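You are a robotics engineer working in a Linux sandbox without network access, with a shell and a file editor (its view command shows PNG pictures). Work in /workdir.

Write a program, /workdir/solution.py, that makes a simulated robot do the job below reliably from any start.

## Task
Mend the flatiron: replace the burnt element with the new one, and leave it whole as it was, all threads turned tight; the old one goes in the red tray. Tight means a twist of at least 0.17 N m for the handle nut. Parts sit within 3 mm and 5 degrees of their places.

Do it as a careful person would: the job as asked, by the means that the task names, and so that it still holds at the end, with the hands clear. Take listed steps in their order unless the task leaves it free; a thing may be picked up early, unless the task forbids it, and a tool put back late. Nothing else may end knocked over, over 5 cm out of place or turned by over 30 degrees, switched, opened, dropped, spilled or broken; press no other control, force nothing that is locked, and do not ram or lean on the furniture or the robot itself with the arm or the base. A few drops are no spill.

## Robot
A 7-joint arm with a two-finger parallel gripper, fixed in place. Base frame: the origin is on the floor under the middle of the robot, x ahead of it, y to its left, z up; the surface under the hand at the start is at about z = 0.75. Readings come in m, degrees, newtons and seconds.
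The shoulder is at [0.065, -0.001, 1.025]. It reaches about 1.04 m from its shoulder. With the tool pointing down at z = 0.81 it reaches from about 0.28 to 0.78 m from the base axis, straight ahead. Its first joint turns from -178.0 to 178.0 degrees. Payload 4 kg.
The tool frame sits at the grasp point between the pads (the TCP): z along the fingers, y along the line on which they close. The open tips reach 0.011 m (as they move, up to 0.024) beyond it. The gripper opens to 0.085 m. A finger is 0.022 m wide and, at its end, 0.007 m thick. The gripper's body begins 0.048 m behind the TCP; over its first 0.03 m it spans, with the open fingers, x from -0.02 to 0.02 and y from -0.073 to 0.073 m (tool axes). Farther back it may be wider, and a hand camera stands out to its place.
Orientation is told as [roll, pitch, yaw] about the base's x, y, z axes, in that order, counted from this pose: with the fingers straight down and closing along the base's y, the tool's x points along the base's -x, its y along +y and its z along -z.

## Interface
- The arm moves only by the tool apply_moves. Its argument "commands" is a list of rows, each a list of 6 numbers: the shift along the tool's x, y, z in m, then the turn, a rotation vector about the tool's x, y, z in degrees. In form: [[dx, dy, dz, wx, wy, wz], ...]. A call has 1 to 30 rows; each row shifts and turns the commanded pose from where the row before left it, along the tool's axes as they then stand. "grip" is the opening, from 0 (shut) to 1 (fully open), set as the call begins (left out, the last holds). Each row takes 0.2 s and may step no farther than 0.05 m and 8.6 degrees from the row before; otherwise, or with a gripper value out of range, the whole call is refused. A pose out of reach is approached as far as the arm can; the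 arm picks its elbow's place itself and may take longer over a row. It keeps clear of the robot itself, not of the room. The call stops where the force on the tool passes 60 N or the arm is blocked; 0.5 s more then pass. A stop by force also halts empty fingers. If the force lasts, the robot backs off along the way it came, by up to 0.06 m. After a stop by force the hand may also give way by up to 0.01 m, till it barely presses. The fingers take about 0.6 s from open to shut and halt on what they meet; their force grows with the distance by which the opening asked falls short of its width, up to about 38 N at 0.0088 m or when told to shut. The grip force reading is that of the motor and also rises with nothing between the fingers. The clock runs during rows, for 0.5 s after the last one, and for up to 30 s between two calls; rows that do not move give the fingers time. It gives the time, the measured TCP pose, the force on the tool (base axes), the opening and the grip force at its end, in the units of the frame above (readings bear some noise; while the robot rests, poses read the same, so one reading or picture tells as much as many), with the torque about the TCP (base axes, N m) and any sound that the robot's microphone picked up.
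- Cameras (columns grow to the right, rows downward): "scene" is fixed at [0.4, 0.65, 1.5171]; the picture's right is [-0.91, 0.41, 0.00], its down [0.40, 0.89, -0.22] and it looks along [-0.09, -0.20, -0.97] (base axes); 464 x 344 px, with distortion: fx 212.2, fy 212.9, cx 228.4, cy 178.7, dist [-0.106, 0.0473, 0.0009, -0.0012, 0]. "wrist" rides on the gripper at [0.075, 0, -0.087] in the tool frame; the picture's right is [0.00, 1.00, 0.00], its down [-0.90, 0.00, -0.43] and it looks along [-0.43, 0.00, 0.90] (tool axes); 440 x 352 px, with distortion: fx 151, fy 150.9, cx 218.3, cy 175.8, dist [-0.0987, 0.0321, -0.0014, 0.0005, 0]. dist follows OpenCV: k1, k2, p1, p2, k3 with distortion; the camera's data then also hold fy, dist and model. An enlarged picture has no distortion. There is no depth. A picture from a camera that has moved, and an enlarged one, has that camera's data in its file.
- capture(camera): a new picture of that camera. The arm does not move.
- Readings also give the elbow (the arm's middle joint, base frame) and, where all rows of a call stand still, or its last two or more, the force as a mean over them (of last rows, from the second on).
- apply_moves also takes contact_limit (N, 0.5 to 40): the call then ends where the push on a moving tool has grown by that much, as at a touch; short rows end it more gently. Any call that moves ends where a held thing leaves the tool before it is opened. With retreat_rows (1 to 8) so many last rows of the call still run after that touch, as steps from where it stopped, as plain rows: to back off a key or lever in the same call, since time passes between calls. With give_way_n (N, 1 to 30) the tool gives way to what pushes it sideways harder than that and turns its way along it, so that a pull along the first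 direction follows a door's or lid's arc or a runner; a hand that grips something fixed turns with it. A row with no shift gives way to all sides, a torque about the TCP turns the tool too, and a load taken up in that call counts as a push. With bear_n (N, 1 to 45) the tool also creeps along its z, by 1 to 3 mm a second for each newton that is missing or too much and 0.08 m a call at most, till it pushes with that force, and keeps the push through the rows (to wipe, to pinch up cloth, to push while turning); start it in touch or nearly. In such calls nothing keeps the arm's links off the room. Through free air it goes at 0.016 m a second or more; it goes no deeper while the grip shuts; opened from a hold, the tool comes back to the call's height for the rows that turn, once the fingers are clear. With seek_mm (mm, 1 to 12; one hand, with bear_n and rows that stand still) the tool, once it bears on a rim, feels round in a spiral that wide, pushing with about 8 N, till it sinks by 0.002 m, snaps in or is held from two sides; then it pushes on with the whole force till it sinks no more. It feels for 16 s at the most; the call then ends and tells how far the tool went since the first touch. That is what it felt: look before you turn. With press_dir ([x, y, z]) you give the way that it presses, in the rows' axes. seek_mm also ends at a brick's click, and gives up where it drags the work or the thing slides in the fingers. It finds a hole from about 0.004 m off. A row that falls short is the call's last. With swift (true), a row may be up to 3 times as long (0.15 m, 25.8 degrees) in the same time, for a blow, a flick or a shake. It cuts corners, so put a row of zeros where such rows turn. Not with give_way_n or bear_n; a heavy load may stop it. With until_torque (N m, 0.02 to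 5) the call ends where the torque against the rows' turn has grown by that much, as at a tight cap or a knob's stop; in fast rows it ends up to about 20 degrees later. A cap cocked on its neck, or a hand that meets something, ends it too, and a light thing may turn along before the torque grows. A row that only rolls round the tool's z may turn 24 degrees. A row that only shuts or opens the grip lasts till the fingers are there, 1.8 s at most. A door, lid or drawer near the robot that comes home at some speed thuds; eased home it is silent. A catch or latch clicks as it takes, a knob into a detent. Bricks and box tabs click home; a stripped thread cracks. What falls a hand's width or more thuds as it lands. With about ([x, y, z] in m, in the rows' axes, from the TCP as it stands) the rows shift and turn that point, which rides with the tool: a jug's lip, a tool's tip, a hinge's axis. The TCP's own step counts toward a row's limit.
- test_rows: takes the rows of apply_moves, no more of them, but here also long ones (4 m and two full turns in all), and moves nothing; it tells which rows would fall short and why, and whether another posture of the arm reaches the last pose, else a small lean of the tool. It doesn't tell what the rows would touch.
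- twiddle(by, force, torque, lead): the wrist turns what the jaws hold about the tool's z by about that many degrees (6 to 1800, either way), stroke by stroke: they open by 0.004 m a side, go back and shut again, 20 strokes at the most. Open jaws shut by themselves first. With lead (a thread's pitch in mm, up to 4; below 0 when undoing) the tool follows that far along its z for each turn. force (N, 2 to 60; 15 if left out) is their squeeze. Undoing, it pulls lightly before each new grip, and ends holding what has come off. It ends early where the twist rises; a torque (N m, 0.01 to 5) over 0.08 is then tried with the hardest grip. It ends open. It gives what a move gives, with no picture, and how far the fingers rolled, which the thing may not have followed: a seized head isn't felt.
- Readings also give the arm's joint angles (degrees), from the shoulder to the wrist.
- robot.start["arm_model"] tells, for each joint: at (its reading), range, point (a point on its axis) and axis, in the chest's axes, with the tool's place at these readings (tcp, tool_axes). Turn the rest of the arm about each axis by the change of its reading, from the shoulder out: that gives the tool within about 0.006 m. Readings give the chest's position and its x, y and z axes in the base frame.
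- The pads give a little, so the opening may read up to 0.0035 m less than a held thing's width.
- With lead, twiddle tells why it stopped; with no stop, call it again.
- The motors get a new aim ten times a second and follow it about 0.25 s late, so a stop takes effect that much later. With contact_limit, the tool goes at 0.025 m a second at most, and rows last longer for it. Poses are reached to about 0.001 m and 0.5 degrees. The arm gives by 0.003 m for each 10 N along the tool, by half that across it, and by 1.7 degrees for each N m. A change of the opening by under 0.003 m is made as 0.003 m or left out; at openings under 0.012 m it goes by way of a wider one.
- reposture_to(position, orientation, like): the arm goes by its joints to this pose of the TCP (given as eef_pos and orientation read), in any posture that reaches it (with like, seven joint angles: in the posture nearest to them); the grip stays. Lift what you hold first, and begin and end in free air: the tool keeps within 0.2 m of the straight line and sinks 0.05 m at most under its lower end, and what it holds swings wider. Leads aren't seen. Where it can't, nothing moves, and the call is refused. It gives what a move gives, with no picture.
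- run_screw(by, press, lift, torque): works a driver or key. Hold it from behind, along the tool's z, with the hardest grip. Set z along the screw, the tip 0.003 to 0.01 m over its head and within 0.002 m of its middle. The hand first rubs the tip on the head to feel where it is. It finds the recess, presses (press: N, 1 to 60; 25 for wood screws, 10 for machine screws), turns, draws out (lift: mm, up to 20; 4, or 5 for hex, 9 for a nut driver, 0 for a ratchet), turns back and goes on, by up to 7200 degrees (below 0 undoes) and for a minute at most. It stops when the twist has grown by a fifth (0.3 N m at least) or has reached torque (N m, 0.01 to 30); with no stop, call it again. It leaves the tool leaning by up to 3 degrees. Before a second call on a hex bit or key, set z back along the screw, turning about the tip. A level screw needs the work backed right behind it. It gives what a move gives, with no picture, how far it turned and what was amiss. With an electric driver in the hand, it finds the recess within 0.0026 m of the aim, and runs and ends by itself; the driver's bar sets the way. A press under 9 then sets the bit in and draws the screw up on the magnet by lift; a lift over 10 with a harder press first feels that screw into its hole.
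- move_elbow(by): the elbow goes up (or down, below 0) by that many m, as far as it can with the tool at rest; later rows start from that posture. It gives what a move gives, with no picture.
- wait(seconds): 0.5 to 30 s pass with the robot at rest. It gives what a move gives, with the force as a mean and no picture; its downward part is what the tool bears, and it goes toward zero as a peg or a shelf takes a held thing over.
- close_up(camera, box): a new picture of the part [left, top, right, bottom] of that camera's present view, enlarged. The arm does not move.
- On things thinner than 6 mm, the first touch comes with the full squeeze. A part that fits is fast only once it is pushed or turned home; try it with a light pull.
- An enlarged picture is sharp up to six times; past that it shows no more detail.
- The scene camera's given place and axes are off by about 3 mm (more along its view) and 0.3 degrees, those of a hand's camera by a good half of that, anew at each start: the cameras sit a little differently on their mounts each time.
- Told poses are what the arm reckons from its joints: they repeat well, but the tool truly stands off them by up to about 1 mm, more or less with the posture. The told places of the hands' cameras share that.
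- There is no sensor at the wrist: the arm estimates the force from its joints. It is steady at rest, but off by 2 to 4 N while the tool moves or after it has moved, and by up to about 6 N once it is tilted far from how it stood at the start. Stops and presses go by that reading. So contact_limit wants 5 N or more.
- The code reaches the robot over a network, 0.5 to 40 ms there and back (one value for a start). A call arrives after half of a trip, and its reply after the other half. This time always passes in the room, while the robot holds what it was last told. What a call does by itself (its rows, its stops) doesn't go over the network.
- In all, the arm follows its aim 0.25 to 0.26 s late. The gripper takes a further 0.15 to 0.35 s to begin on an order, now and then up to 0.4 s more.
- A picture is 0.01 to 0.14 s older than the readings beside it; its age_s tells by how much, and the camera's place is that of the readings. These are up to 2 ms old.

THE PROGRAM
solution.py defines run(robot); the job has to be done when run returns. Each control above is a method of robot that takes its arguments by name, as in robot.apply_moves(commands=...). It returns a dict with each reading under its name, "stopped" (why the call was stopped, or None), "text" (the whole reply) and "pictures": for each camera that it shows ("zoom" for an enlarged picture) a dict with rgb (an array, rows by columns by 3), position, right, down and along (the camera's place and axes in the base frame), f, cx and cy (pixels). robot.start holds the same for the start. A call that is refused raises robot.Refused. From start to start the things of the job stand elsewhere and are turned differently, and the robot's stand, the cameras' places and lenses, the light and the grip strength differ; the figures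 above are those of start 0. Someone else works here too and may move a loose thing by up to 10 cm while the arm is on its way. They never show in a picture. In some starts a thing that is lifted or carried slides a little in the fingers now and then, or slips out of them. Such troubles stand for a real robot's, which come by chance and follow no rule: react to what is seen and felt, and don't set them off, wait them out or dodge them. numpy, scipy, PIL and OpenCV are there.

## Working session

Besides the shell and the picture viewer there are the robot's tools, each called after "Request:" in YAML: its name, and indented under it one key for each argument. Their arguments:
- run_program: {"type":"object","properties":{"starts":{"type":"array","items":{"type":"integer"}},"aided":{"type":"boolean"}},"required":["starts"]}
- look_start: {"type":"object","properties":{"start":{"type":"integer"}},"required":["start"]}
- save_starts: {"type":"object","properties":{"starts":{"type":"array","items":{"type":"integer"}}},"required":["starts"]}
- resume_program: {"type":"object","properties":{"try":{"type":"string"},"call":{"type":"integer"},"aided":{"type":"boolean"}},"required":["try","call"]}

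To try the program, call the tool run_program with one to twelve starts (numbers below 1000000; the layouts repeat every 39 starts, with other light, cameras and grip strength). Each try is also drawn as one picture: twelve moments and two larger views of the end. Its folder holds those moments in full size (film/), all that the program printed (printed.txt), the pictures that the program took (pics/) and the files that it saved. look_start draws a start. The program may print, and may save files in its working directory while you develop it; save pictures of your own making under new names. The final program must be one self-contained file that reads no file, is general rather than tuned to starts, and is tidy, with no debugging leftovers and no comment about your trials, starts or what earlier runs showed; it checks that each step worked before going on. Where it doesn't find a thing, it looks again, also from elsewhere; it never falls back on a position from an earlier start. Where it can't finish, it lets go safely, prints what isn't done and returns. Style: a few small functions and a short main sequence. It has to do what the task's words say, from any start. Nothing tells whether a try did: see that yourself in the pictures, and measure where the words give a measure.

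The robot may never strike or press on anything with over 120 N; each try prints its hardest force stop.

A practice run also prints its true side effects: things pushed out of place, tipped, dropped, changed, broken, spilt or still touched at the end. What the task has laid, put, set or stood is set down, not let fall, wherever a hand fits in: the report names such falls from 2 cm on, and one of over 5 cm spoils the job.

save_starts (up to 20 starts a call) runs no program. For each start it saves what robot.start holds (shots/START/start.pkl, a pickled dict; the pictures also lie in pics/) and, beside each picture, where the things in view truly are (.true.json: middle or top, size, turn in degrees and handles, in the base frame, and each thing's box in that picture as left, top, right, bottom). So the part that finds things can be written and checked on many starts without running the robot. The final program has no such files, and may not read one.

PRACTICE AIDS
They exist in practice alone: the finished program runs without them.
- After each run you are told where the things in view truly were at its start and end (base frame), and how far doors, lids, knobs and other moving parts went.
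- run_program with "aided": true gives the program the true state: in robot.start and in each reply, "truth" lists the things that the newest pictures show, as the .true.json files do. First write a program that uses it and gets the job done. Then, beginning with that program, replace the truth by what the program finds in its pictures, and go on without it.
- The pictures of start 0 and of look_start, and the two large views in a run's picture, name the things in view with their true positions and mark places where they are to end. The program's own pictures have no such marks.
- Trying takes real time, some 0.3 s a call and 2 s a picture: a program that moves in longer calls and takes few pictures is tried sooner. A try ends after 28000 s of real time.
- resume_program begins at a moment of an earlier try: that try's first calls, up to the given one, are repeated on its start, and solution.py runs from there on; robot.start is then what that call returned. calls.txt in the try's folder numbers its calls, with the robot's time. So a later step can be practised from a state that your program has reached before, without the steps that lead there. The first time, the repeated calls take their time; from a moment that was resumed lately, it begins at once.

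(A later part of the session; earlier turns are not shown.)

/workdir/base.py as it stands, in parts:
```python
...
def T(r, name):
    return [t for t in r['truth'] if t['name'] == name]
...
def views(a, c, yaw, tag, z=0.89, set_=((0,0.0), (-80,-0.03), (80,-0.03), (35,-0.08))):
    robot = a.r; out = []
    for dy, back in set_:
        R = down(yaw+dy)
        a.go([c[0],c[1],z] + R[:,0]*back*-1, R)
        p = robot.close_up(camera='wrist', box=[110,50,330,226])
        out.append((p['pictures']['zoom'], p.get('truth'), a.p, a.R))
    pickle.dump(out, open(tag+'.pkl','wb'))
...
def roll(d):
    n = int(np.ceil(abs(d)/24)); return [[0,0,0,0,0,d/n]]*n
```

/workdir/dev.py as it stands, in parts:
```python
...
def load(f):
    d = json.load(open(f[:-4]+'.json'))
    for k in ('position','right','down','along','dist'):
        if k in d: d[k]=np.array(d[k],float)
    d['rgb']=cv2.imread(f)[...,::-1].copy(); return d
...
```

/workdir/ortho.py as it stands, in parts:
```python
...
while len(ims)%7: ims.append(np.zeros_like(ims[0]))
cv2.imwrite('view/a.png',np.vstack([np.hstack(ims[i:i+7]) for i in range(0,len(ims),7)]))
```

Request:
resume_program:
  try: "runs/012_start12"
  call: 263
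  aided: true

```text
start 12: the program ran to its end; ended at 926 s after 116 calls; force stops 0; side effects: none; picture: runs/014_start12/film.png
truly, at the start (base frame, m): iron soleplate middle [0.429, 0.438, 0.799], turned -173.0 degrees; iron hood middle [0.429, 0.438, 0.782], turned -173.0 degrees; iron handle middle [0.44, 0.439, 0.814], turned -173.0 degrees; new element middle [0.309, 0.558, 0.76], turned 50.0 degrees; handle nut middle [0.485, 0.444, 0.846], turned -173.0 degrees; handle nut middle [0.394, 0.434, 0.846], turned -173.0 degrees; red tray top [0.531, 0.231, 0.754], turned 123.0 degrees; leaflet middle [0.114, 0.791, 0.874], turned -43.0 degrees
truly, at the end (base frame, m): iron soleplate middle [0.429, 0.438, 0.799], turned -174.0 degrees; iron hood middle [0.429, 0.438, 0.782], turned -174.0 degrees; iron handle middle [0.439, 0.439, 0.814], turned -174.0 degrees; handle nut middle [0.486, 0.444, 0.846], turned 88.0 degrees; handle nut middle [0.369, 0.289, 0.757], turned -175.0 degrees; burnt element middle [0.532, 0.231, 0.764], turned -147.0 degrees; red tray top [0.531, 0.231, 0.754], turned 123.0 degrees; red tray middle [0.531, 0.231, 0.764], turned -57.0 degrees; upturned basket middle [0.441, 0.787, 0.786], turned 150.0 degrees; air filter middle [0.649, 0.759, 0.816], turned -116.0 degrees; jerrycan middle [0.791, 0.67, 0.815], turned -118.0 degrees
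123.0]
4 [-0.2, 0.2, -83.4] [0.09, -0.01, -0.02] [-2.1, -3.0, -0.3] 0.0243 [-174.0, 114.0]
5 [-0.2, 0.1, -93.7] [0.06, -0.04, -0.03] [-1.2, -1.9, -1.1] 0.0243 [-174.0, 104.0]
6 [-0.2, 0.2, -103.4] [0.2, 0.14, 0.08] [-1.7, -2.4, -1.4] 0.0243 [-174.0, 94.0]
7 [-0.4, 0.1, -113.7] [0.06, 0.04, 0.06] [-1.4, -2.4, -2.4] 0.0243 [-174.0, 84.0]
8 [-0.3, 0.1, -123.5] [0.23, 0.08, 0.02] [-1.8, -3.0, -2.0] 0.0243 [-174.0, 75.0]
9 [-0.3, 0.1, -133.4] [0.37, 0.27, 0.17] [0.1, -1.4, -4.7] 0.0243 [-174.0, 66.0]
10 [-0.3, 0.0, -143.5] [0.36, 0.21, 0.25] [0.0, 0.7, -3.8] 0.0248 [-174.0, 61.0]
11 [-0.4, 0.0, -153.8] [0.03, -0.04, -0.05] [0.4, -0.8, -3.3] 0.0248 [-174.0, 61.0]
12 [-0.2, 0.1, -163.8] [0.03, -0.04, -0.02] [-0.6, -1.2, -2.3] 0.024 [-174.0, 60.0]
13 [-0.2, 0.1, -173.5] [0.23, 0.09, 0.2] [-0.2, -1.3, -1.7] 0.0248 [-174.0, 59.0]
14 [-0.2, 0.1, 176.2] [0.01, -0.04, -0.07] [0.0, -1.3, -1.6] 0.0248 [-174.0, 59.0]
15 [-0.1, 0.0, 166.1] [-0.02, -0.08, -0.13] [-1.0, -3.5, -2.2] 0.0243 [-174.0, 59.0]
16 [0.0, -0.1, 156.8] [0.3, 0.2, 0.14] [-1.0, -3.7, -1.9] 0.0248 [-174.0, 58.0]
17 [-0.1, -0.2, 146.4] [0.01, 0.02, -0.06] [-1.9, -0.8, -0.2] 0.0248 [-174.0, 57.0]
18 [0.0, -0.3, 136.1] [-0.21, -0.18, -0.23] [-1.2, 0.5, -0.1] 0.0243 [-174.0, 58.0]
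19 [-0.2, -0.2, 126.7] [0.29, 0.14, 0.06] [-0.3, -0.7, -0.9] 0.0243 [-174.0, 56.0]
0 [0.0, 0.0, 135.3] [-0.45, -0.29, -0.26] [-1.9, -1.4, 1.5] 0.0243 [-174.0, 58.0]
1 [-0.1, 0.1, 145.0] [-0.49, -0.32, -0.25] [1.3, 0.8, 0.1] 0.0243 [-174.0, 67.0]
2 [-0.2, 0.1, 155.5] [-0.49, -0.28, -0.2] [2.0, -1.5, -1.3] 0.0243 [-174.0, 77.0]
3 [-0.3, 0.1, 165.7] [-0.4, -0.19, -0.17] [2.5, -0.8, -0.8] 0.0243 [-174.0, 87.0]
4 [-0.3, 0.3, 175.4] [-0.36, -0.24, -0.21] [2.5, -1.3, -2.0] 0.0243 [-174.0, 97.0]
5 [-0.3, 0.3, -174.5] [-0.25, -0.14, -0.09] [0.5, -0.3, -0.6] 0.0243 [-174.0, 107.0]
6 [-0.2, 0.3, -164.3] [-0.35, -0.27, -0.23] [0.4, 0.1, 0.7] 0.0243 [-174.0, 117.0]
7 [-0.2, 0.2, -154.2] [-0.21, -0.2, -0.12] [2.9, 3.1, -0.3] 0.0243 [-174.0, 127.0]
clock: 925.9
eef_pos: [0.4871, 0.4455, 0.8677]
orientation: [-0.5, 0.2, -139.0]
force: [-0.8, -1.2, -2.1]
mean force: [-0.76, -1.22, -2.11]
wrist_torque: [0.14, -0.03, -0.19]
opening: 0.0373
finger_force: 0.1
joint angles: [30.8, 55.4, -36.6, 60.5, 30.5, 72.5, -22.5]
elbow: [0.3591, 0.17, 1.2668]
chest position: [0.0, 0.0002, 1.0248]
chest axes: [[1.0, 0.0, 0.0], [0.0, 1.0, 0.0], [0.0, 0.0, 1.0]]
fingers rolled: 28.0
strokes: 2
stopped: the twist at the wrist rose to the torque asked for
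[-174.0, 88.0]
```

```bash
cd /workdir; D=$(ls -d runs/* | tail -1); cut -c1-150 $D/printed.txt | head -8
```

```text
# shut t 831.5 [0.486, 0.4435, 0.8661] [0.2, 0.2, -34.2] F [-0.4, -1.9, -0.2] M [0.03, 0.15, -0.04] o 0.0243 42.7 q -59.4 72.3 None 
0 [0.1, 0.2, -43.7] [0.06, 0.03, 0.0] [-1.7, -4.1, -0.4] 0.0243 [-174.0, 153.0]
1 [0.0, 0.1, -53.6] [0.03, -0.03, -0.03] [-1.2, -3.1, -0.5] 0.0243 [-174.0, 143.0]
2 [0.1, 0.0, -63.5] [0.05, 0.0, -0.02] [-1.2, -4.2, -0.4] 0.0243 [-174.0, 133.0]
3 [-0.1, 0.1, -73.5] [0.06, -0.02, -0.06] [-1.6, -3.5, 0.1] 0.0243 [-174.0, 123.0]
4 [-0.2, 0.2, -83.4] [0.09, -0.01, -0.02] [-2.1, -3.0, -0.3] 0.0243 [-174.0, 114.0]
5 [-0.2, 0.1, -93.7] [0.06, -0.04, -0.03] [-1.2, -1.9, -1.1] 0.0243 [-174.0, 104.0]
6 [-0.2, 0.2, -103.4] [0.2, 0.14, 0.08] [-1.7, -2.4, -1.4] 0.0243 [-174.0, 94.0]
```

```bash
mkdir -p /workdir/src; cd /workdir; cat > src/10_geom.py <<'E'
# ---------------------------------------------------------------- geometry

def pose(x=0.0, y=0.0, z=0.0, yaw=0.0):
    """A 4 x 4 pose that is turned by yaw degrees about z."""
    c, s = np.cos(np.radians(yaw)), np.sin(np.radians(yaw))
    return np.array([[c, -s, 0, x], [s, c, 0, y], [0, 0, 1, z], [0, 0, 0, 1.0]])


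def nudge(six):
    """The pose of a shift (m) and a rotation vector (degrees)."""
    frame = np.eye(4)
    frame[:3, :3] = Rotation.from_rotvec(np.radians(six[3:])).as_matrix()
    frame[:3, 3] = six[:3]
    return frame


def six_of(frame):
    return np.r_[frame[:3, 3], Rotation.from_matrix(frame[:3, :3]).as_rotvec(degrees=True)]


def carried(frame, points):
    return points @ frame[:3, :3].T + frame[:3, 3]


def yaw_of(frame):
    return np.degrees(np.arctan2(frame[1, 0], frame[0, 0]))


def tilt_of(frame):
    return np.degrees(np.arccos(min(1.0, frame[2, 2])))


def wrap(degrees):
    return (degrees + 180) % 360 - 180


def gap(a, b):
    """The level distance between two poses."""
    return norm(a[:2, 3] - b[:2, 3])


def ring(x, y, z):
    return np.column_stack(np.broadcast_arrays(x, y, z)).astype(float)


def boat(back, nose, half, z):
    """The outline that soleplate, element, pressure plate and hood share."""
    t = np.r_[0, 0.1, 0.2, np.linspace(0.3, 0.985, 11)]
    width = np.where(t < 0.3, 0.88 + 0.12 * np.sin(np.pi * t / 0.6), np.cos(np.pi * (t - 0.3) / 1.4))
    x = back + (nose - back) * t / t[-1]
    return ring(np.r_[x, x[::-1]], half * np.r_[-width, width[::-1]], z)


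def disc(x, radius, z, stretch=0.0):
    angle = np.radians(np.arange(7.5, 360, 15))
    return ring(x + radius * np.cos(angle) + stretch * np.sign(np.cos(angle)), radius * np.sin(angle), z)


def oblong(x0, x1, y0, y1, z):
    return ring([x0, x1, x1, x0], [y0, y0, y1, y1], z)


def along(a, b, spacing=0.002):
    """Points on the segments from a to b, about evenly spaced, with their directions."""
    length = norm(b - a, axis=1)
    ends = np.cumsum(length)
    count = max(12, int(ends[-1] / spacing))
    s = (np.arange(count) + 0.5) * ends[-1] / count
    k = np.searchsorted(ends, s)
    way = (b - a)[k] / length[k, None]
    return np.hstack([b[k] - way * (ends[k] - s)[:, None], way])


class Solid:
    """A convex body, given by its rims from the bottom up."""

    def __init__(self, *rims):
        self.rims = rims
        self.planes = np.unique(ConvexHull(np.vstack(rims)).equations.round(5), axis=0)

    def hides(self, points, eye):
        depth = points @ self.planes[:, :3].T + self.planes[:, 3] + 0.0003
        rate = (eye - points) @ self.planes[:, :3].T + 1e-12
        t = -depth / rate
        return np.where(rate < 0, t, 0).max(1).clip(0) < np.where(rate > 0, t, 1).min(1).clip(None, 1)

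    def flanks(self, eye):
        """The upright edges along which the body turns away from the eye."""
        edges = []
        for low, high in zip(self.rims, self.rims[1:]):
            facing = (np.cross(np.roll(low, -1, 0) - low, high - low) * (eye - low)).sum(1) > 0
            turn = facing != np.roll(facing, 1)
            if turn.any() and high[0, 2] - low[0, 2] > 0.005:
                edges.append(along(low[turn], high[turn]))
        return edges


def block(x0, x1, y0, y1, z0, z1):
    return Solid(oblong(x0, x1, y0, y1, z0), oblong(x0, x1, y0, y1, z1))


def peg(x, radius, z0, z1):
    return Solid(disc(x, radius, z0), disc(x, radius, z1))


class Shape:
    """Solids and flat marks: what a thing shows of edges, and what it hides."""

    def __init__(self, solids, marks=()):
        self.solids, self.marks = list(solids), list(marks)
        loops = [rim for solid in self.solids for rim in solid.rims] + self.marks
        self.edges = np.vstack([along(loop, np.roll(loop, -1, 0)) for loop in loops])

    def hides(self, points, eye):
        return np.any([solid.hides(points, eye) for solid in self.solids], axis=0)

    def seen_from(self, eye):
        edges = np.vstack([self.edges] + [e for solid in self.solids for e in solid.flanks(eye)])
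        return edges[~self.hides(edges[:, :3], eye)]


def joined(placed):
    """One shape made of (shape, pose) pairs."""
    return Shape([Solid(*(carried(at, rim) for rim in solid.rims)) for shape, at in placed for solid in shape.solids],
                 [carried(at, mark) for shape, at in placed for mark in shape.marks])


E
cat > src/00_head.py <<'E'
"""Mends the flatiron: takes it apart, swaps the element and builds it up again."""
import cv2
import numpy as np
from numpy.linalg import inv, norm
from scipy import ndimage
from scipy.spatial import ConvexHull
from scipy.spatial.transform import Rotation

TABLE = 0.75


E
cat > src/30_vision.py <<'E'
# ---------------------------------------------------------------- seeing

def sample(image, uv):
    uv = np.clip(uv, -9, 9999).astype(np.float32)
    return cv2.remap(image, uv[..., 0], uv[..., 1], cv2.INTER_LINEAR, borderMode=cv2.BORDER_REPLICATE)


def slopes(image):
    return [cv2.Scharr(image, cv2.CV_32F, dx, 1 - dx, scale=1 / 32) for dx in (1, 0)]


class View:
    """A picture with its camera, and the (shape, pose) pairs that stand in its way."""

    def __init__(self, picture, mount=np.eye(4), blockers=()):
        told = np.eye(4)
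        told[:3] = np.column_stack([picture[key] for key in ("right", "down", "along", "position")])
        self.camera = told @ mount
        self.focal = np.array([picture["f"], picture.get("fy", picture["f"])])
        self.centre = np.array([picture["cx"], picture["cy"]])
        self.dist = picture.get("dist", np.zeros(5))
        self.rgb = picture["rgb"].astype(np.float32)
        self.tone = cv2.GaussianBlur(16 * np.sqrt(self.rgb + 6), (0, 0), 0.7)
        self.slopes = slopes(self.tone)
        self.grain = max(0.5, float(np.median(norm(self.slopes[0], axis=2))))
        self.blockers = list(blockers)

    def project(self, points, camera=None):
        local = carried(inv(self.camera if camera is None else camera), points)
        depth = np.maximum(local[..., 2], 1e-3)
        x, y = local[..., 0] / depth, local[..., 1] / depth
        k1, k2, p1, p2, k3 = self.dist
        r2 = x * x + y * y
        gain = 1 + r2 * (k1 + r2 * (k2 + r2 * k3))
        bent = [x * gain + 2 * p1 * x * y + p2 * (r2 + 2 * x * x), y * gain + p1 * (r2 + 2 * y * y) + 2 * p2 * x * y]
        return np.stack(bent, -1) * self.focal + self.centre

    def shows(self, points):
        uv = self.project(points)
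        clear = np.all((uv > 2) & (uv < np.array(self.rgb.shape[1::-1]) - 3), axis=-1)
        for shape, at in self.blockers:
            back = inv(at)
            clear[clear] = ~shape.hides(carried(back, points[clear]), carried(back, self.camera[:3, 3]))
        return clear

    def edges_of(self, shape, at):
        edges = shape.seen_from(carried(inv(at), self.camera[:3, 3]))
        return edges[self.shows(carried(at, edges[:, :3]))]

    def match(self, edges, at, camera, reach):
        """For each model edge: its normal, how far off a like edge lies in the picture (px), and its weight."""
        uv = self.project(carried(at, edges[:, :3]), camera)
        way = self.project(carried(at, edges[:, :3] + 1e-4 * edges[:, 3:]), camera) - uv
        normal = way[:, ::-1] * [1, -1] / (norm(way, axis=1, keepdims=True) + 1e-12)
        steps = np.arange(-np.ceil(reach) - 1, np.ceil(reach) + 1.5)
        gx, gy = (sample(g, uv[:, None] + normal[:, None] * steps[:, None]) for g in self.slopes)
        nx, ny = normal.T[:, :, None, None].astype(np.float32)
        across, aside = norm(gx * nx + gy * ny, axis=2), norm(gy * nx - gx * ny, axis=2)
        before, here, after = across[:, :-2], across[:, 1:-1], across[:, 2:]
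        peak = (here >= before) & (here > after) & (here > 2.5 * aside[:, 1:-1]) & (here > 2.5 * self.grain)
        offset = steps[1:-1] + 0.5 * (after - before) / np.maximum(2 * here - before - after, 1e-6)
        weight = peak * here / (here + 6 * self.grain)
        best = np.arange(len(uv)), np.argmax(weight * np.exp(-1.5 * (offset / reach) ** 2), axis=1)
        return normal, np.where(peak[best], offset[best], 0), weight[best]


FLAT = np.array([0.01, 0.01, 0.0007, 0.15, 0.15, 10])
LOOSE = np.array([0.01, 0.01, 0.01, 10, 10, 10])
FIXED = np.full(6, 1e-7)
UNITS = np.array([1e-4, 1e-4, 1e-4, 0.05, 0.05, 0.05])


def fit(views, shape, start, freedom=FLAT, reach=0.005, mount_freedom=FIXED):
    """Draws a shape onto the edges in the views.

    Returns its pose, the share of its edges that the views bear out, and the
    correction of the camera's mount, as far as that is left free.
    """
    state, prior = np.zeros(12), np.r_[freedom, mount_freedom] ** -2.0
    steps = np.diag(np.r_[UNITS, UNITS])[:12 if mount_freedom is not FIXED else 6]
    for turn, shrink in enumerate((1, 1, 0.7, 0.5, 0.35, 0.25, 0.15, 0, 0)):
        at, mount = start @ nudge(state[:6]), nudge(state[6:])
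        if turn in (0, 5):
            shown = [(view, view.edges_of(shape, at)) for view in views]
            shown = [(view, edges) for view, edges in shown if len(edges) > 8]
            if not shown:
                return start, 0.0, np.eye(4)
        trials = [(start @ nudge(s[:6]), nudge(s[6:])) for s in state + steps]
        normal_matrix, pull, agree = np.diag(prior), -prior * state, []
        for view, edges in shown:
            pixels = max(1.5, shrink * reach * view.focal[0] / norm(view.camera[:3, 3] - at[:3, 3]))
            normal, offset, weight = view.match(edges, at, view.camera @ mount, pixels)
            uv = view.project(carried(at, edges[:, :3]), view.camera @ mount)
            moved = np.array([view.project(carried(a, edges[:, :3]), view.camera @ m) - uv for a, m in trials])
            rates = np.zeros((12, len(edges)))
            rates[:len(steps)] = (moved * normal).sum(2) / steps.sum(1)[:, None]
            agree.append((weight > 0) & (abs(offset) < 1.2))
            weight = weight / (1 + (2 * offset / pixels) ** 2) / 4
            normal_matrix += (rates * weight) @ rates.T
            pull += (rates * weight) @ offset
        state += np.linalg.solve(normal_matrix, pull)
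    return start @ nudge(state[:6]), float(np.concatenate(agree).mean()), nudge(state[6:])


E
cat > shapes_dev.py <<'E'
P0 = dict(s_b=-0.089, s_n=0.111, s_w=0.052, s_h=0.010,
 e_b=-0.078, e_n=0.090, e_w=0.041, e_h=0.004, k0=-0.078, k1=-0.062, kw=0.013, kh=0.020, hole=0.00375,
 sl0=-0.056, slp=0.006, slw=0.001,
 p_b=-0.058, p_n=0.082, p_w=0.038, p_h=0.007, r0=-0.035, r1=0.035, rw=0.007, rh=0.022,
 h_b=-0.088, h_n=0.109, h_w=0.051, t_b=-0.083, t_n=0.101, t_w=0.0455, t_h=0.0285, d_r=0.020, d_h=0.042,
 g_r=0.012, g_s=0.047, g_z0=0.036, g_z1=0.047, g_t=0.0095, g_ts=0.047, post=0.010,
 n_r=0.0125, n_t=0.012, n_hole=0.0037, stud=0.003, tip=0.0019, stud_z=0.095, stud_top=0.0975)
def shapes(p):
    g = globals(); 
    class A: pass
    a = A(); a.__dict__.update(p); S=0.046
    holes = lambda z: [disc(x, a.hole, z) for x in (-S, S)]
    studs = [Solid(disc(x,a.stud,a.s_h), disc(x,a.stud,a.stud_z), disc(x,a.tip,a.stud_top)) for x in (-S,S)]
    out = dict(
     sole=Shape([Solid(boat(a.s_b,a.s_n,a.s_w,0), boat(a.s_b,a.s_n,a.s_w,a.s_h))]+studs),
     element=Shape([Solid(boat(a.e_b,a.e_n,a.e_w,0), boat(a.e_b,a.e_n,a.e_w,a.e_h)), block(a.k0,a.k1,-a.kw,a.kw,a.e_h,a.kh)], holes(a.e_h)),
     plate=Shape([Solid(boat(a.p_b,a.p_n,a.p_w,0), boat(a.p_b,a.p_n,a.p_w,a.p_h)), block(a.r0,a.r1,-a.rw,a.rw,a.p_h,a.rh)], holes(a.p_h)),
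     hood=Shape([Solid(boat(a.h_b,a.h_n,a.h_w,0), boat(a.t_b,a.t_n,a.t_w,a.t_h)), peg(0,a.d_r,a.t_h,a.d_h)], holes(a.t_h)),
     handle=Shape([Solid(disc(0,a.g_r,a.g_z0,a.g_s), disc(0,a.g_r,a.g_z1,a.g_s), disc(0,a.g_t,0.05,a.g_ts))]+[peg(x,a.post,0,a.g_z0) for x in (-S,S)], holes(0.05)),
     nut=Shape([Solid(disc(0,a.n_r,0), disc(0,a.n_t,0.014))],[disc(0,a.n_hole,0.014)]))
    return out
def hand(opening):
    half = opening/2; tip = np.sqrt(0.0567**2-(half-0.0055)**2)-0.032
    parts=[block(-0.04,0.04,-0.075,0.075,-0.07,-0.046)]
    for s in (-1,1):
        parts += [block(-0.0125,0.0125,*sorted([s*(half-0.0005),s*(half+0.009)]),-0.03,tip+0.001),
                  block(-0.009,0.009,*sorted([s*half,s*(half+0.016)]),-0.03,tip-0.008),
                  block(-0.021,0.021,*sorted([s*(half-0.002),s*(half+0.035)]),-0.05,tip-0.036)]
    return Shape(parts)
E
cat > devlib.py <<'E'
import json, glob, pickle, time, sys
for f in ('src/00_head.py','src/10_geom.py','src/30_vision.py','shapes_dev.py'): exec(open('/workdir/'+f).read())
from dev import load
MOUNT = np.eye(4); MOUNT[:3,:3]=np.array([[0,1,0],[-0.9028,0,-0.43],[-0.43,0,0.9028]]).T; MOUNT[:3,3]=[0.075,0,-0.0867]
def mkview(f, opening, mount=np.eye(4)):
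    v = View(load(f), mount); v.tool = v.camera @ inv(mount) @ inv(MOUNT); v.blockers=[(hand(opening), v.tool)]; return v
def draw(view, items, sc=2):
    im = cv2.resize(view.rgb[...,::-1].astype(np.uint8), None, fx=sc, fy=sc, interpolation=cv2.INTER_CUBIC)
    for shape, at in items:
        e = view.edges_of(shape, at)
        if not len(e): continue
        n, off, w = view.match(e, at, view.camera, 1.5)
        for (u,v),o,ww in zip(view.project(carried(at,e[:,:3])),off,w):
            cv2.circle(im,(int((u+.5)*sc*16-8),int((v+.5)*sc*16-8)),14,(0,255,0) if ww>0 and abs(o)<1.2 else (0,0,255),-1,cv2.LINE_AA,4)
    return im
def grid(ims, cols, f='view/a.png'):
    H=max(i.shape[0] for i in ims); W=max(i.shape[1] for i in ims)
    ims=[cv2.copyMakeBorder(i,0,H-i.shape[0],0,W-i.shape[1],0) for i in ims]
    while len(ims)%cols: ims.append(np.zeros_like(ims[0]))
    cv2.imwrite(f,np.vstack([np.hstack(ims[i:i+cols]) for i in range(0,len(ims),cols)]))
E
cat > t1.py <<'E'
from devlib import *
def stack(S, names):
    Z=dict(sole=0,element=0.010,plate=0.014,hood=0.0105,handle=0.039)
    return joined([(S[n],pose(z=Z[n])) for n in names if n in Z]+([(S['nut'],pose(x,0,0.089)) for x in (-.046,.046)] if 'nut' in names else []))
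R=lambda r,n:glob.glob(f'runs/{r:03d}_*/pics/{n:03d}_zoom.png')[0]
I=pose(0.4395,0.439,0.75,-173.7)
sets=[(('sole','hood','handle','nut'),I,[(R(4,12),.085),(R(4,15),.085)]),
(('sole','hood','handle'),I,[(R(8,n),.0425) for n in (58,61,64,67)]),
(('sole','hood'),I,[(R(8,n),.085) for n in (85,88,91,94)]),
(('sole','element','plate'),I,[(R(9,n),.085) for n in (113,115,118,120)]),
(('sole','element'),I,[(R(10,n),.051) for n in (144,146)]),
(('sole',),I,[(R(10,n),.051) for n in (164,166,168)]),
('element',pose(0.3055,0.554,0.75,50),[(R(10,n),.051) for n in (172,174,176)]+[(R(4,20),.085)]),
('plate',pose(0.4495,0.575,0.75,135),[(R(10,n),.051) for n in (137,141,146,166)]),
('hood',pose(0.1198,0.5454,0.75,134.4),[(R(9,111),.085)]),
('handle',pose(0.2298,0.4005,0.75,137),[(R(8,81),.06)]),
('nut',pose(0.33,0.33,0.75,0),[(R(6,25),.0425),(R(8,58),.0425),(R(9,115),.085),(R(10,168),.051)]),
]
if __name__=='__main__':
    S=shapes(P0); ims=[]
    for names,at,fs in sets:
        sh=S[names] if isinstance(names,str) else stack(S,names)
        vs=[mkview(*f) for f in fs]; t=time.time()
        p,sc,m=fit(vs,sh,at,mount_freedom=np.array([.0015,.0015,.0015,.2,.2,.2]))
        print(names,(six_of(inv(at)@p)*[1e3,1e3,1e3,1,1,1]).round(2),round(sc,2),(six_of(m)*[1e3,1e3,1e3,1,1,1]).round(2),round(time.time()-t,2),vs[0].grain)
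        v=vs[1 if len(vs)>1 else 0]; v.camera=v.camera@m
        ims.append(draw(v,[(sh,p)])[100:600,130:750])
    grid(ims[:9],3)
E
python3 t1.py
```

```text
('sole', 'hood', 'handle', 'nut') [-0.17 -0.25  0.34 -0.09 -0.07  0.03] 0.65 [-0.46  1.36  2.35 -0.25 -0.01  0.01] 0.18 0.6938692331314087
('sole', 'hood', 'handle') [-0.69 -0.52  0.28  0.06  0.02  0.59] 0.58 [-0.94  1.68  2.36 -0.07  0.15 -0.29] 0.25 0.8798010349273682
('sole', 'hood') [-0.43 -0.7   0.28 -0.09  0.01  0.29] 0.65 [ 0.11  1.77  2.26 -0.01 -0.09 -0.22] 0.2 0.8436270356178284
('sole', 'element', 'plate') [ 0.27 -0.86  0.02 -0.13 -0.24 -0.11] 0.72 [-0.65  1.51  0.86 -0.09  0.14  0.04] 0.26 0.7507134675979614
('sole', 'element') [ 0.19 -0.62  0.12 -0.07 -0.12 -0.12] 0.66 [-0.31  1.79  1.49  0.03  0.17  0.08] 0.1 0.7877100706100464
('sole',) [ 0.26 -0.72 -0.21 -0.01 -0.18 -0.15] 0.71 [-0.07  2.12 -0.09  0.05  0.01  0.02] 0.1 0.7275646924972534
element [ 0.36  0.72  0.41  0.01 -0.04 -0.12] 0.68 [ 0.2   1.76  2.92 -0.01  0.03  0.01] 0.11 0.6488592624664307
plate [ 0.15  0.26 -0.12 -0.07  0.02  0.17] 0.7 [ 0.04  1.08 -0.15 -0.23 -0.01 -0.12] 0.12 1.010850429534912
hood [ 0.71 -0.03  0.09  0.01 -0.01 -0.26] 0.79 [ 0.   -0.19  0.36  0.03 -0.01 -0.01] 0.04 0.8968483209609985
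handle [-0.76 -0.03 -0.19  0.    0.   -0.31] 0.76 [ 0.    0.36 -0.8  -0.02  0.    0.  ] 0.03 0.863640546798706
nut [ 0.04  0.75  0.2   0.   -0.   -3.93] 0.71 [-0.09  1.09  1.54 -0.15  0.01 -0.11] 0.07 0.5337285995483398
```

View /workdir/view/a.png

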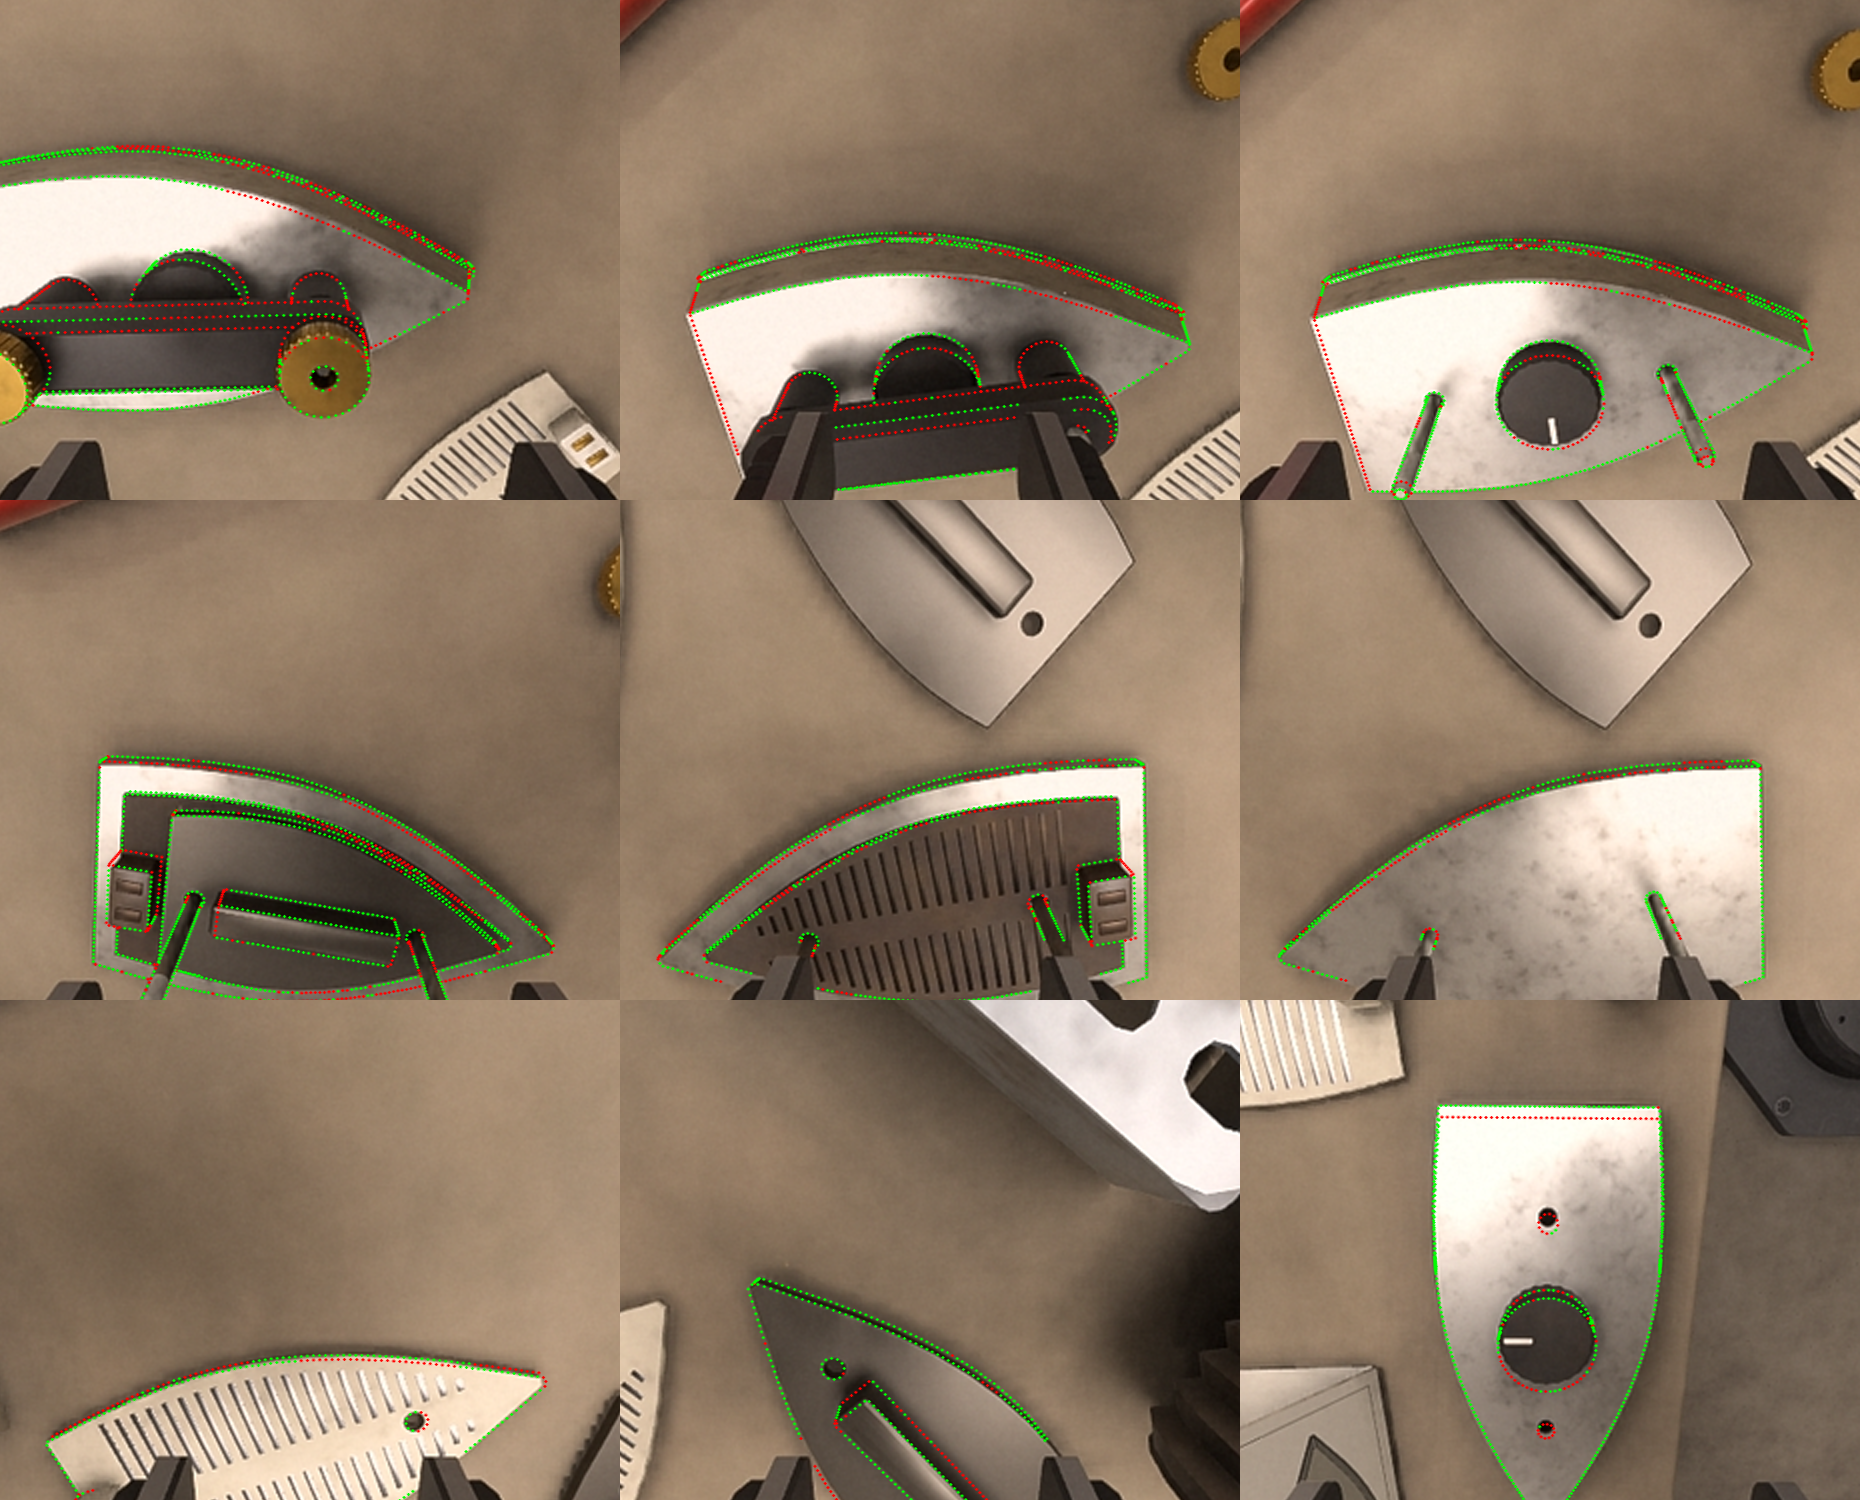

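```bash
cd /workdir; python3 - <<'E'
import re
s=open('src/10_geom.py').read()
s=s.replace('''    """A convex body, given by its rims from the bottom up."""

    def __init__(self, *rims):
        self.rims = rims
''','''    """A convex body, given by its rims from the bottom up; the lowest shows only with foot."""

    def __init__(self, *rims, foot=False):
        self.rims, self.foot = rims, foot
''')
s=s.replace("loops = [rim for solid in self.solids for rim in solid.rims] + self.marks","loops = [rim for solid in self.solids for rim in solid.rims[not solid.foot:]] + self.marks")
s=s.replace('''    return Shape([Solid(*(carried(at, rim) for rim in solid.rims)) for shape, at in placed for solid in shape.solids],
                 [carried(at, mark) for shape, at in placed for mark in shape.marks])''','''    solids = [Solid(*(carried(at, rim) for rim in solid.rims), foot=solid.foot)
              for shape, at in placed for solid in shape.solids]
    return Shape(solids, [carried(at, mark) for shape, at in placed for mark in shape.marks])''')
s=s.replace("def peg(x, radius, z0, z1):\n    return Solid(disc(x, radius, z0), disc(x, radius, z1))","def peg(x, radius, z0, z1):\n    return Solid(disc(x, radius, z0), disc(x, radius, z1), foot=True)")
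open('src/10_geom.py','w').write(s)
s=open('shapes_dev.py').read()
s=s.replace("boat(a.p_b,a.p_n,a.p_w,a.p_h))","boat(a.p_b,a.p_n,a.p_w,a.p_h),foot=True)").replace("disc(0,a.g_t,0.05,a.g_ts))","disc(0,a.g_t,0.05,a.g_ts),foot=True)").replace("disc(0,a.n_t,0.014))","disc(0,a.n_t,0.014),foot=True)")
s=s.replace("t_b=-0.083, t_n=0.101","t_b=-0.085, t_n=0.101").replace("g_z1=0.047, g_t=0.0095","g_z1=0.046, g_t=0.0085")
open('shapes_dev.py','w').write(s)
E
cat > calib_shapes.py <<'E'
from t1 import *
import importlib
keys=list(P0); P=dict(P0)
if glob.glob('P.json'): P.update(json.load(open('P.json')))
tight=dict(s_w=.0001,e_w=.0001,p_w=.0001,s_h=.0002,e_h=.0002,kh=.0002,rh=.0002,t_h=.0002,d_h=.0002,stud_top=.0003,g_r=.0001,stud_z=.0005)
def H(r,n,o): return (R(r,n),o)
sets+= [('element',pose(0.4395,0.439,0.853,-174.5),[H(11,188,.026)],1),('element',pose(0.4395,0.439,0.86,-174),[H(10,155,.026)],1),
 ('plate',pose(0.4395,0.4393,0.8515,-174),[H(11,201,.014)],1),('hood',pose(0.4402,0.4386,0.853,-173.7),[H(11,215,.04)],1),('handle',pose(0.4398,0.4392,0.8515,-173.6),[H(11,228,.024)],1),
 (('sole','element','plate'),I,[H(11,203,.014)]),(('sole','hood'),I,[H(11,217,.04)]),(('sole','hood','handle'),I,[H(11,230,.024)]),
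 (('sole','hood','handle','nut'),I,[H(6,3,.0425)]),('nut',pose(0.4852,0.4443,0.897,0),[H(6,19,.025)],1)]
views=[[mkview(*f) for f in s[2]] for s in sets]
poses=[s[1] for s in sets]; mount=np.array([-.0003,.0016,.0015,0,0,0])
def shp(S,n): return S[n] if isinstance(n,str) else stack(S,n)
def alledges(sh,eye): return np.vstack([sh.edges]+[e for so in sh.solids for e in so.flanks(eye)])
for it,px in enumerate((4,3,2.5,2,2,1.5,1.5)):
    S=shapes(P); SS=[shapes({**P,k:P[k]+2e-6}) for k in keys]
    n=len(keys)+6+6*len(sets); A=np.zeros((n,n)); b=np.zeros(n); tot=[]
    for i,s in enumerate(sets):
        sh=shp(S,s[0]); shs=[shp(x,s[0]) for x in SS]; at=poses[i]
        for v in views[i]:
            cam=v.camera@nudge(mount); eye=carried(inv(at),cam[:3,3]); E=alledges(sh,eye)
            m=~sh.hides(E[:,:3],eye)&v.shows(carried(at,E[:,:3])); e=E[m]
            nrm,off,w=v.match(e,at,cam,px); uv=v.project(carried(at,e[:,:3]),cam)
            J=np.zeros((n,len(e))); f=lambda pts,a=at,c=cam:((v.project(carried(a,pts),c)-uv)*nrm).sum(1)
            for j,x in enumerate(shs):
                E2=alledges(x,eye)
                if E2.shape==E.shape: J[j]=f(E2[m][:,:3])/2e-6
            for j in range(6):
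                d=np.diag(UNITS)[j]; J[len(keys)+j]=f(e[:,:3],at,v.camera@nudge(mount+d))/UNITS[j]; J[len(keys)+6+6*i+j]=f(e[:,:3],at@nudge(d))/UNITS[j]
            J[:len(keys)]=np.where(abs(J[:len(keys)])>2e4,0,J[:len(keys)])
            tot.append(((w>0)&(abs(off)<1.2)).mean()); w=w/(1+(2*off/px)**2)/4; A+=(J*w)@J.T; b+=(J*w)@off
    pri=np.r_[[tight.get(k,.002) for k in keys],[.0015]*3,[.2]*3,np.concatenate([[.005,.005,.003,1,1,3] if len(s)>3 else [.005,.005,.0003,.1,.1,3] for s in sets])]**-2.
    cur=np.r_[[P[k]-P0[k] for k in keys],mount,np.concatenate([six_of(inv(s[1])@p) for s,p in zip(sets,poses)])]
    d=np.linalg.solve(A+np.diag(pri),b-pri*cur)
    for j,k in enumerate(keys): P[k]+=d[j]
    mount=mount+d[len(keys):len(keys)+6]; poses=[p@nudge(d[len(keys)+6+6*i:][:6]) for i,p in enumerate(poses)]
    print(it,np.mean(tot),(mount*[1e3,1e3,1e3,1,1,1]).round(2))
print({k:round(float(v)*1e3,1) for k,v in P.items()}); json.dump(P,open('P.json','w'))
for s,p in zip(sets,poses): print(s[0],(six_of(inv(s[1])@p)*[1e3,1e3,1e3,1,1,1]).round(1))
S=shapes(P); ims=[]
for i in (0,1,2,6,8,9,14,15,20):
    v=views[i][-1]; v.camera=v.camera@nudge(mount); im=draw(v,[(shp(S,sets[i][0]),poses[i])]); c=(v.project(poses[i][:3,3])*2).astype(int); x,y=np.clip(c[0]-300,0,280),np.clip(c[1]-260,0,254); ims.append(im[y:y+450,x:x+600])
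grid(ims,3)
E
time python3 calib_shapes.py
```

```text
0 0.5534160284413585 [-0.13  1.73  1.67 -0.01 -0.01 -0.11]
1 0.7061393929264822 [-0.07  1.68  1.74 -0.03 -0.02 -0.15]
2 0.7539120074361723 [-0.06  1.66  1.75 -0.05 -0.02 -0.17]
3 0.7597100903870586 [-0.06  1.66  1.76 -0.05 -0.01 -0.18]
4 0.7603668497841666 [-0.05  1.69  1.76 -0.05 -0.01 -0.18]
5 0.7630700612862833 [-0.05  1.69  1.76 -0.05 -0.01 -0.18]
6 0.7643426158662161 [-0.05  1.69  1.77 -0.05 -0.01 -0.19]
{'s_b': -87.9, 's_n': 112.5, 's_w': 51.6, 's_h': 9.9, 'e_b': -77.8, 'e_n': 93.9, 'e_w': 41.2, 'e_h': 3.8, 'k0': -76.6, 'k1': -61.3, 'kw': 12.5, 'kh': 20.1, 'hole': 3.6, 'sl0': -56.0, 'slp': 6.0, 'slw': 1.0, 'p_b': -57.7, 'p_n': 80.8, 'p_w': 37.9, 'p_h': 6.5, 'r0': -35.9, 'r1': 35.6, 'rw': 6.9, 'rh': 22.1, 'h_b': -87.8, 'h_n': 108.1, 'h_w': 50.5, 't_b': -84.4, 't_n': 106.4, 't_w': 45.5, 't_h': 28.4, 'd_r': 19.5, 'd_h': 41.7, 'g_r': 12.1, 'g_s': 48.3, 'g_z0': 32.5, 'g_z1': 46.8, 'g_t': 8.7, 'g_ts': 47.8, 'post': 11.2, 'n_r': 12.6, 'n_t': 12.2, 'n_hole': 3.5, 'stud': 2.9, 'tip': 1.8, 'stud_z': 95.4, 'stud_top': 97.6}
('sole', 'hood', 'handle', 'nut') [-0.3 -0.3 -0.3 -0.   0.   0.1]
('sole', 'hood', 'handle') [-0.6 -0.8  0.3  0.   0.   0.4]
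('sole', 'hood') [-0.5 -0.8  0.1 -0.1  0.1  0.3]
('sole', 'element', 'plate') [ 0.  -0.8 -0.1 -0.1 -0.   0.1]
('sole', 'element') [ 0.1 -0.8 -0.  -0.  -0.   0.1]
('sole',) [ 0.  -0.6 -0.   0.  -0.   0.1]
element [-0.4  0.7  0.1 -0.   0.   0.2]
plate [-0.   0.2 -0.  -0.  -0.   0.2]
hood [ 1.  -0.3 -0.1  0.  -0.  -0.1]
handle [-0.1  0.1  0.1  0.   0.  -0.3]
nut [ 0.4  0.5  0.   0.   0.  -0.8]
element [-0.4 -0.3  0.4  0.  -0.6  0.4]
element [-0.7 -0.6  0.6 -0.  -0.5 -0.3]
plate [-0.4  0.5 -1.  -0.7  1.3  0.1]
hood [ 0.4 -0.4  0.4 -0.7 -0.5 -0.2]
handle [ 1.   0.4  0.1  0.   0.  -0.1]
('sole', 'element', 'plate') [-0.  -0.1  0.1  0.   0.   0. ]
('sole', 'hood') [-0.2  0.2  0.1  0.   0.   0.5]
('sole', 'hood', 'handle') [-0.1 -0.1 -0.   0.   0.   0.1]
('sole', 'hood', 'handle', 'nut') [-0.6 -0.9 -0.2  0.  -0.1  0.1]
nut [ 0.2  1.1 -1.7  0.1  0.   0. ]
real	0m41.370s
user	0m51.888s
sys	0m5.424s
```

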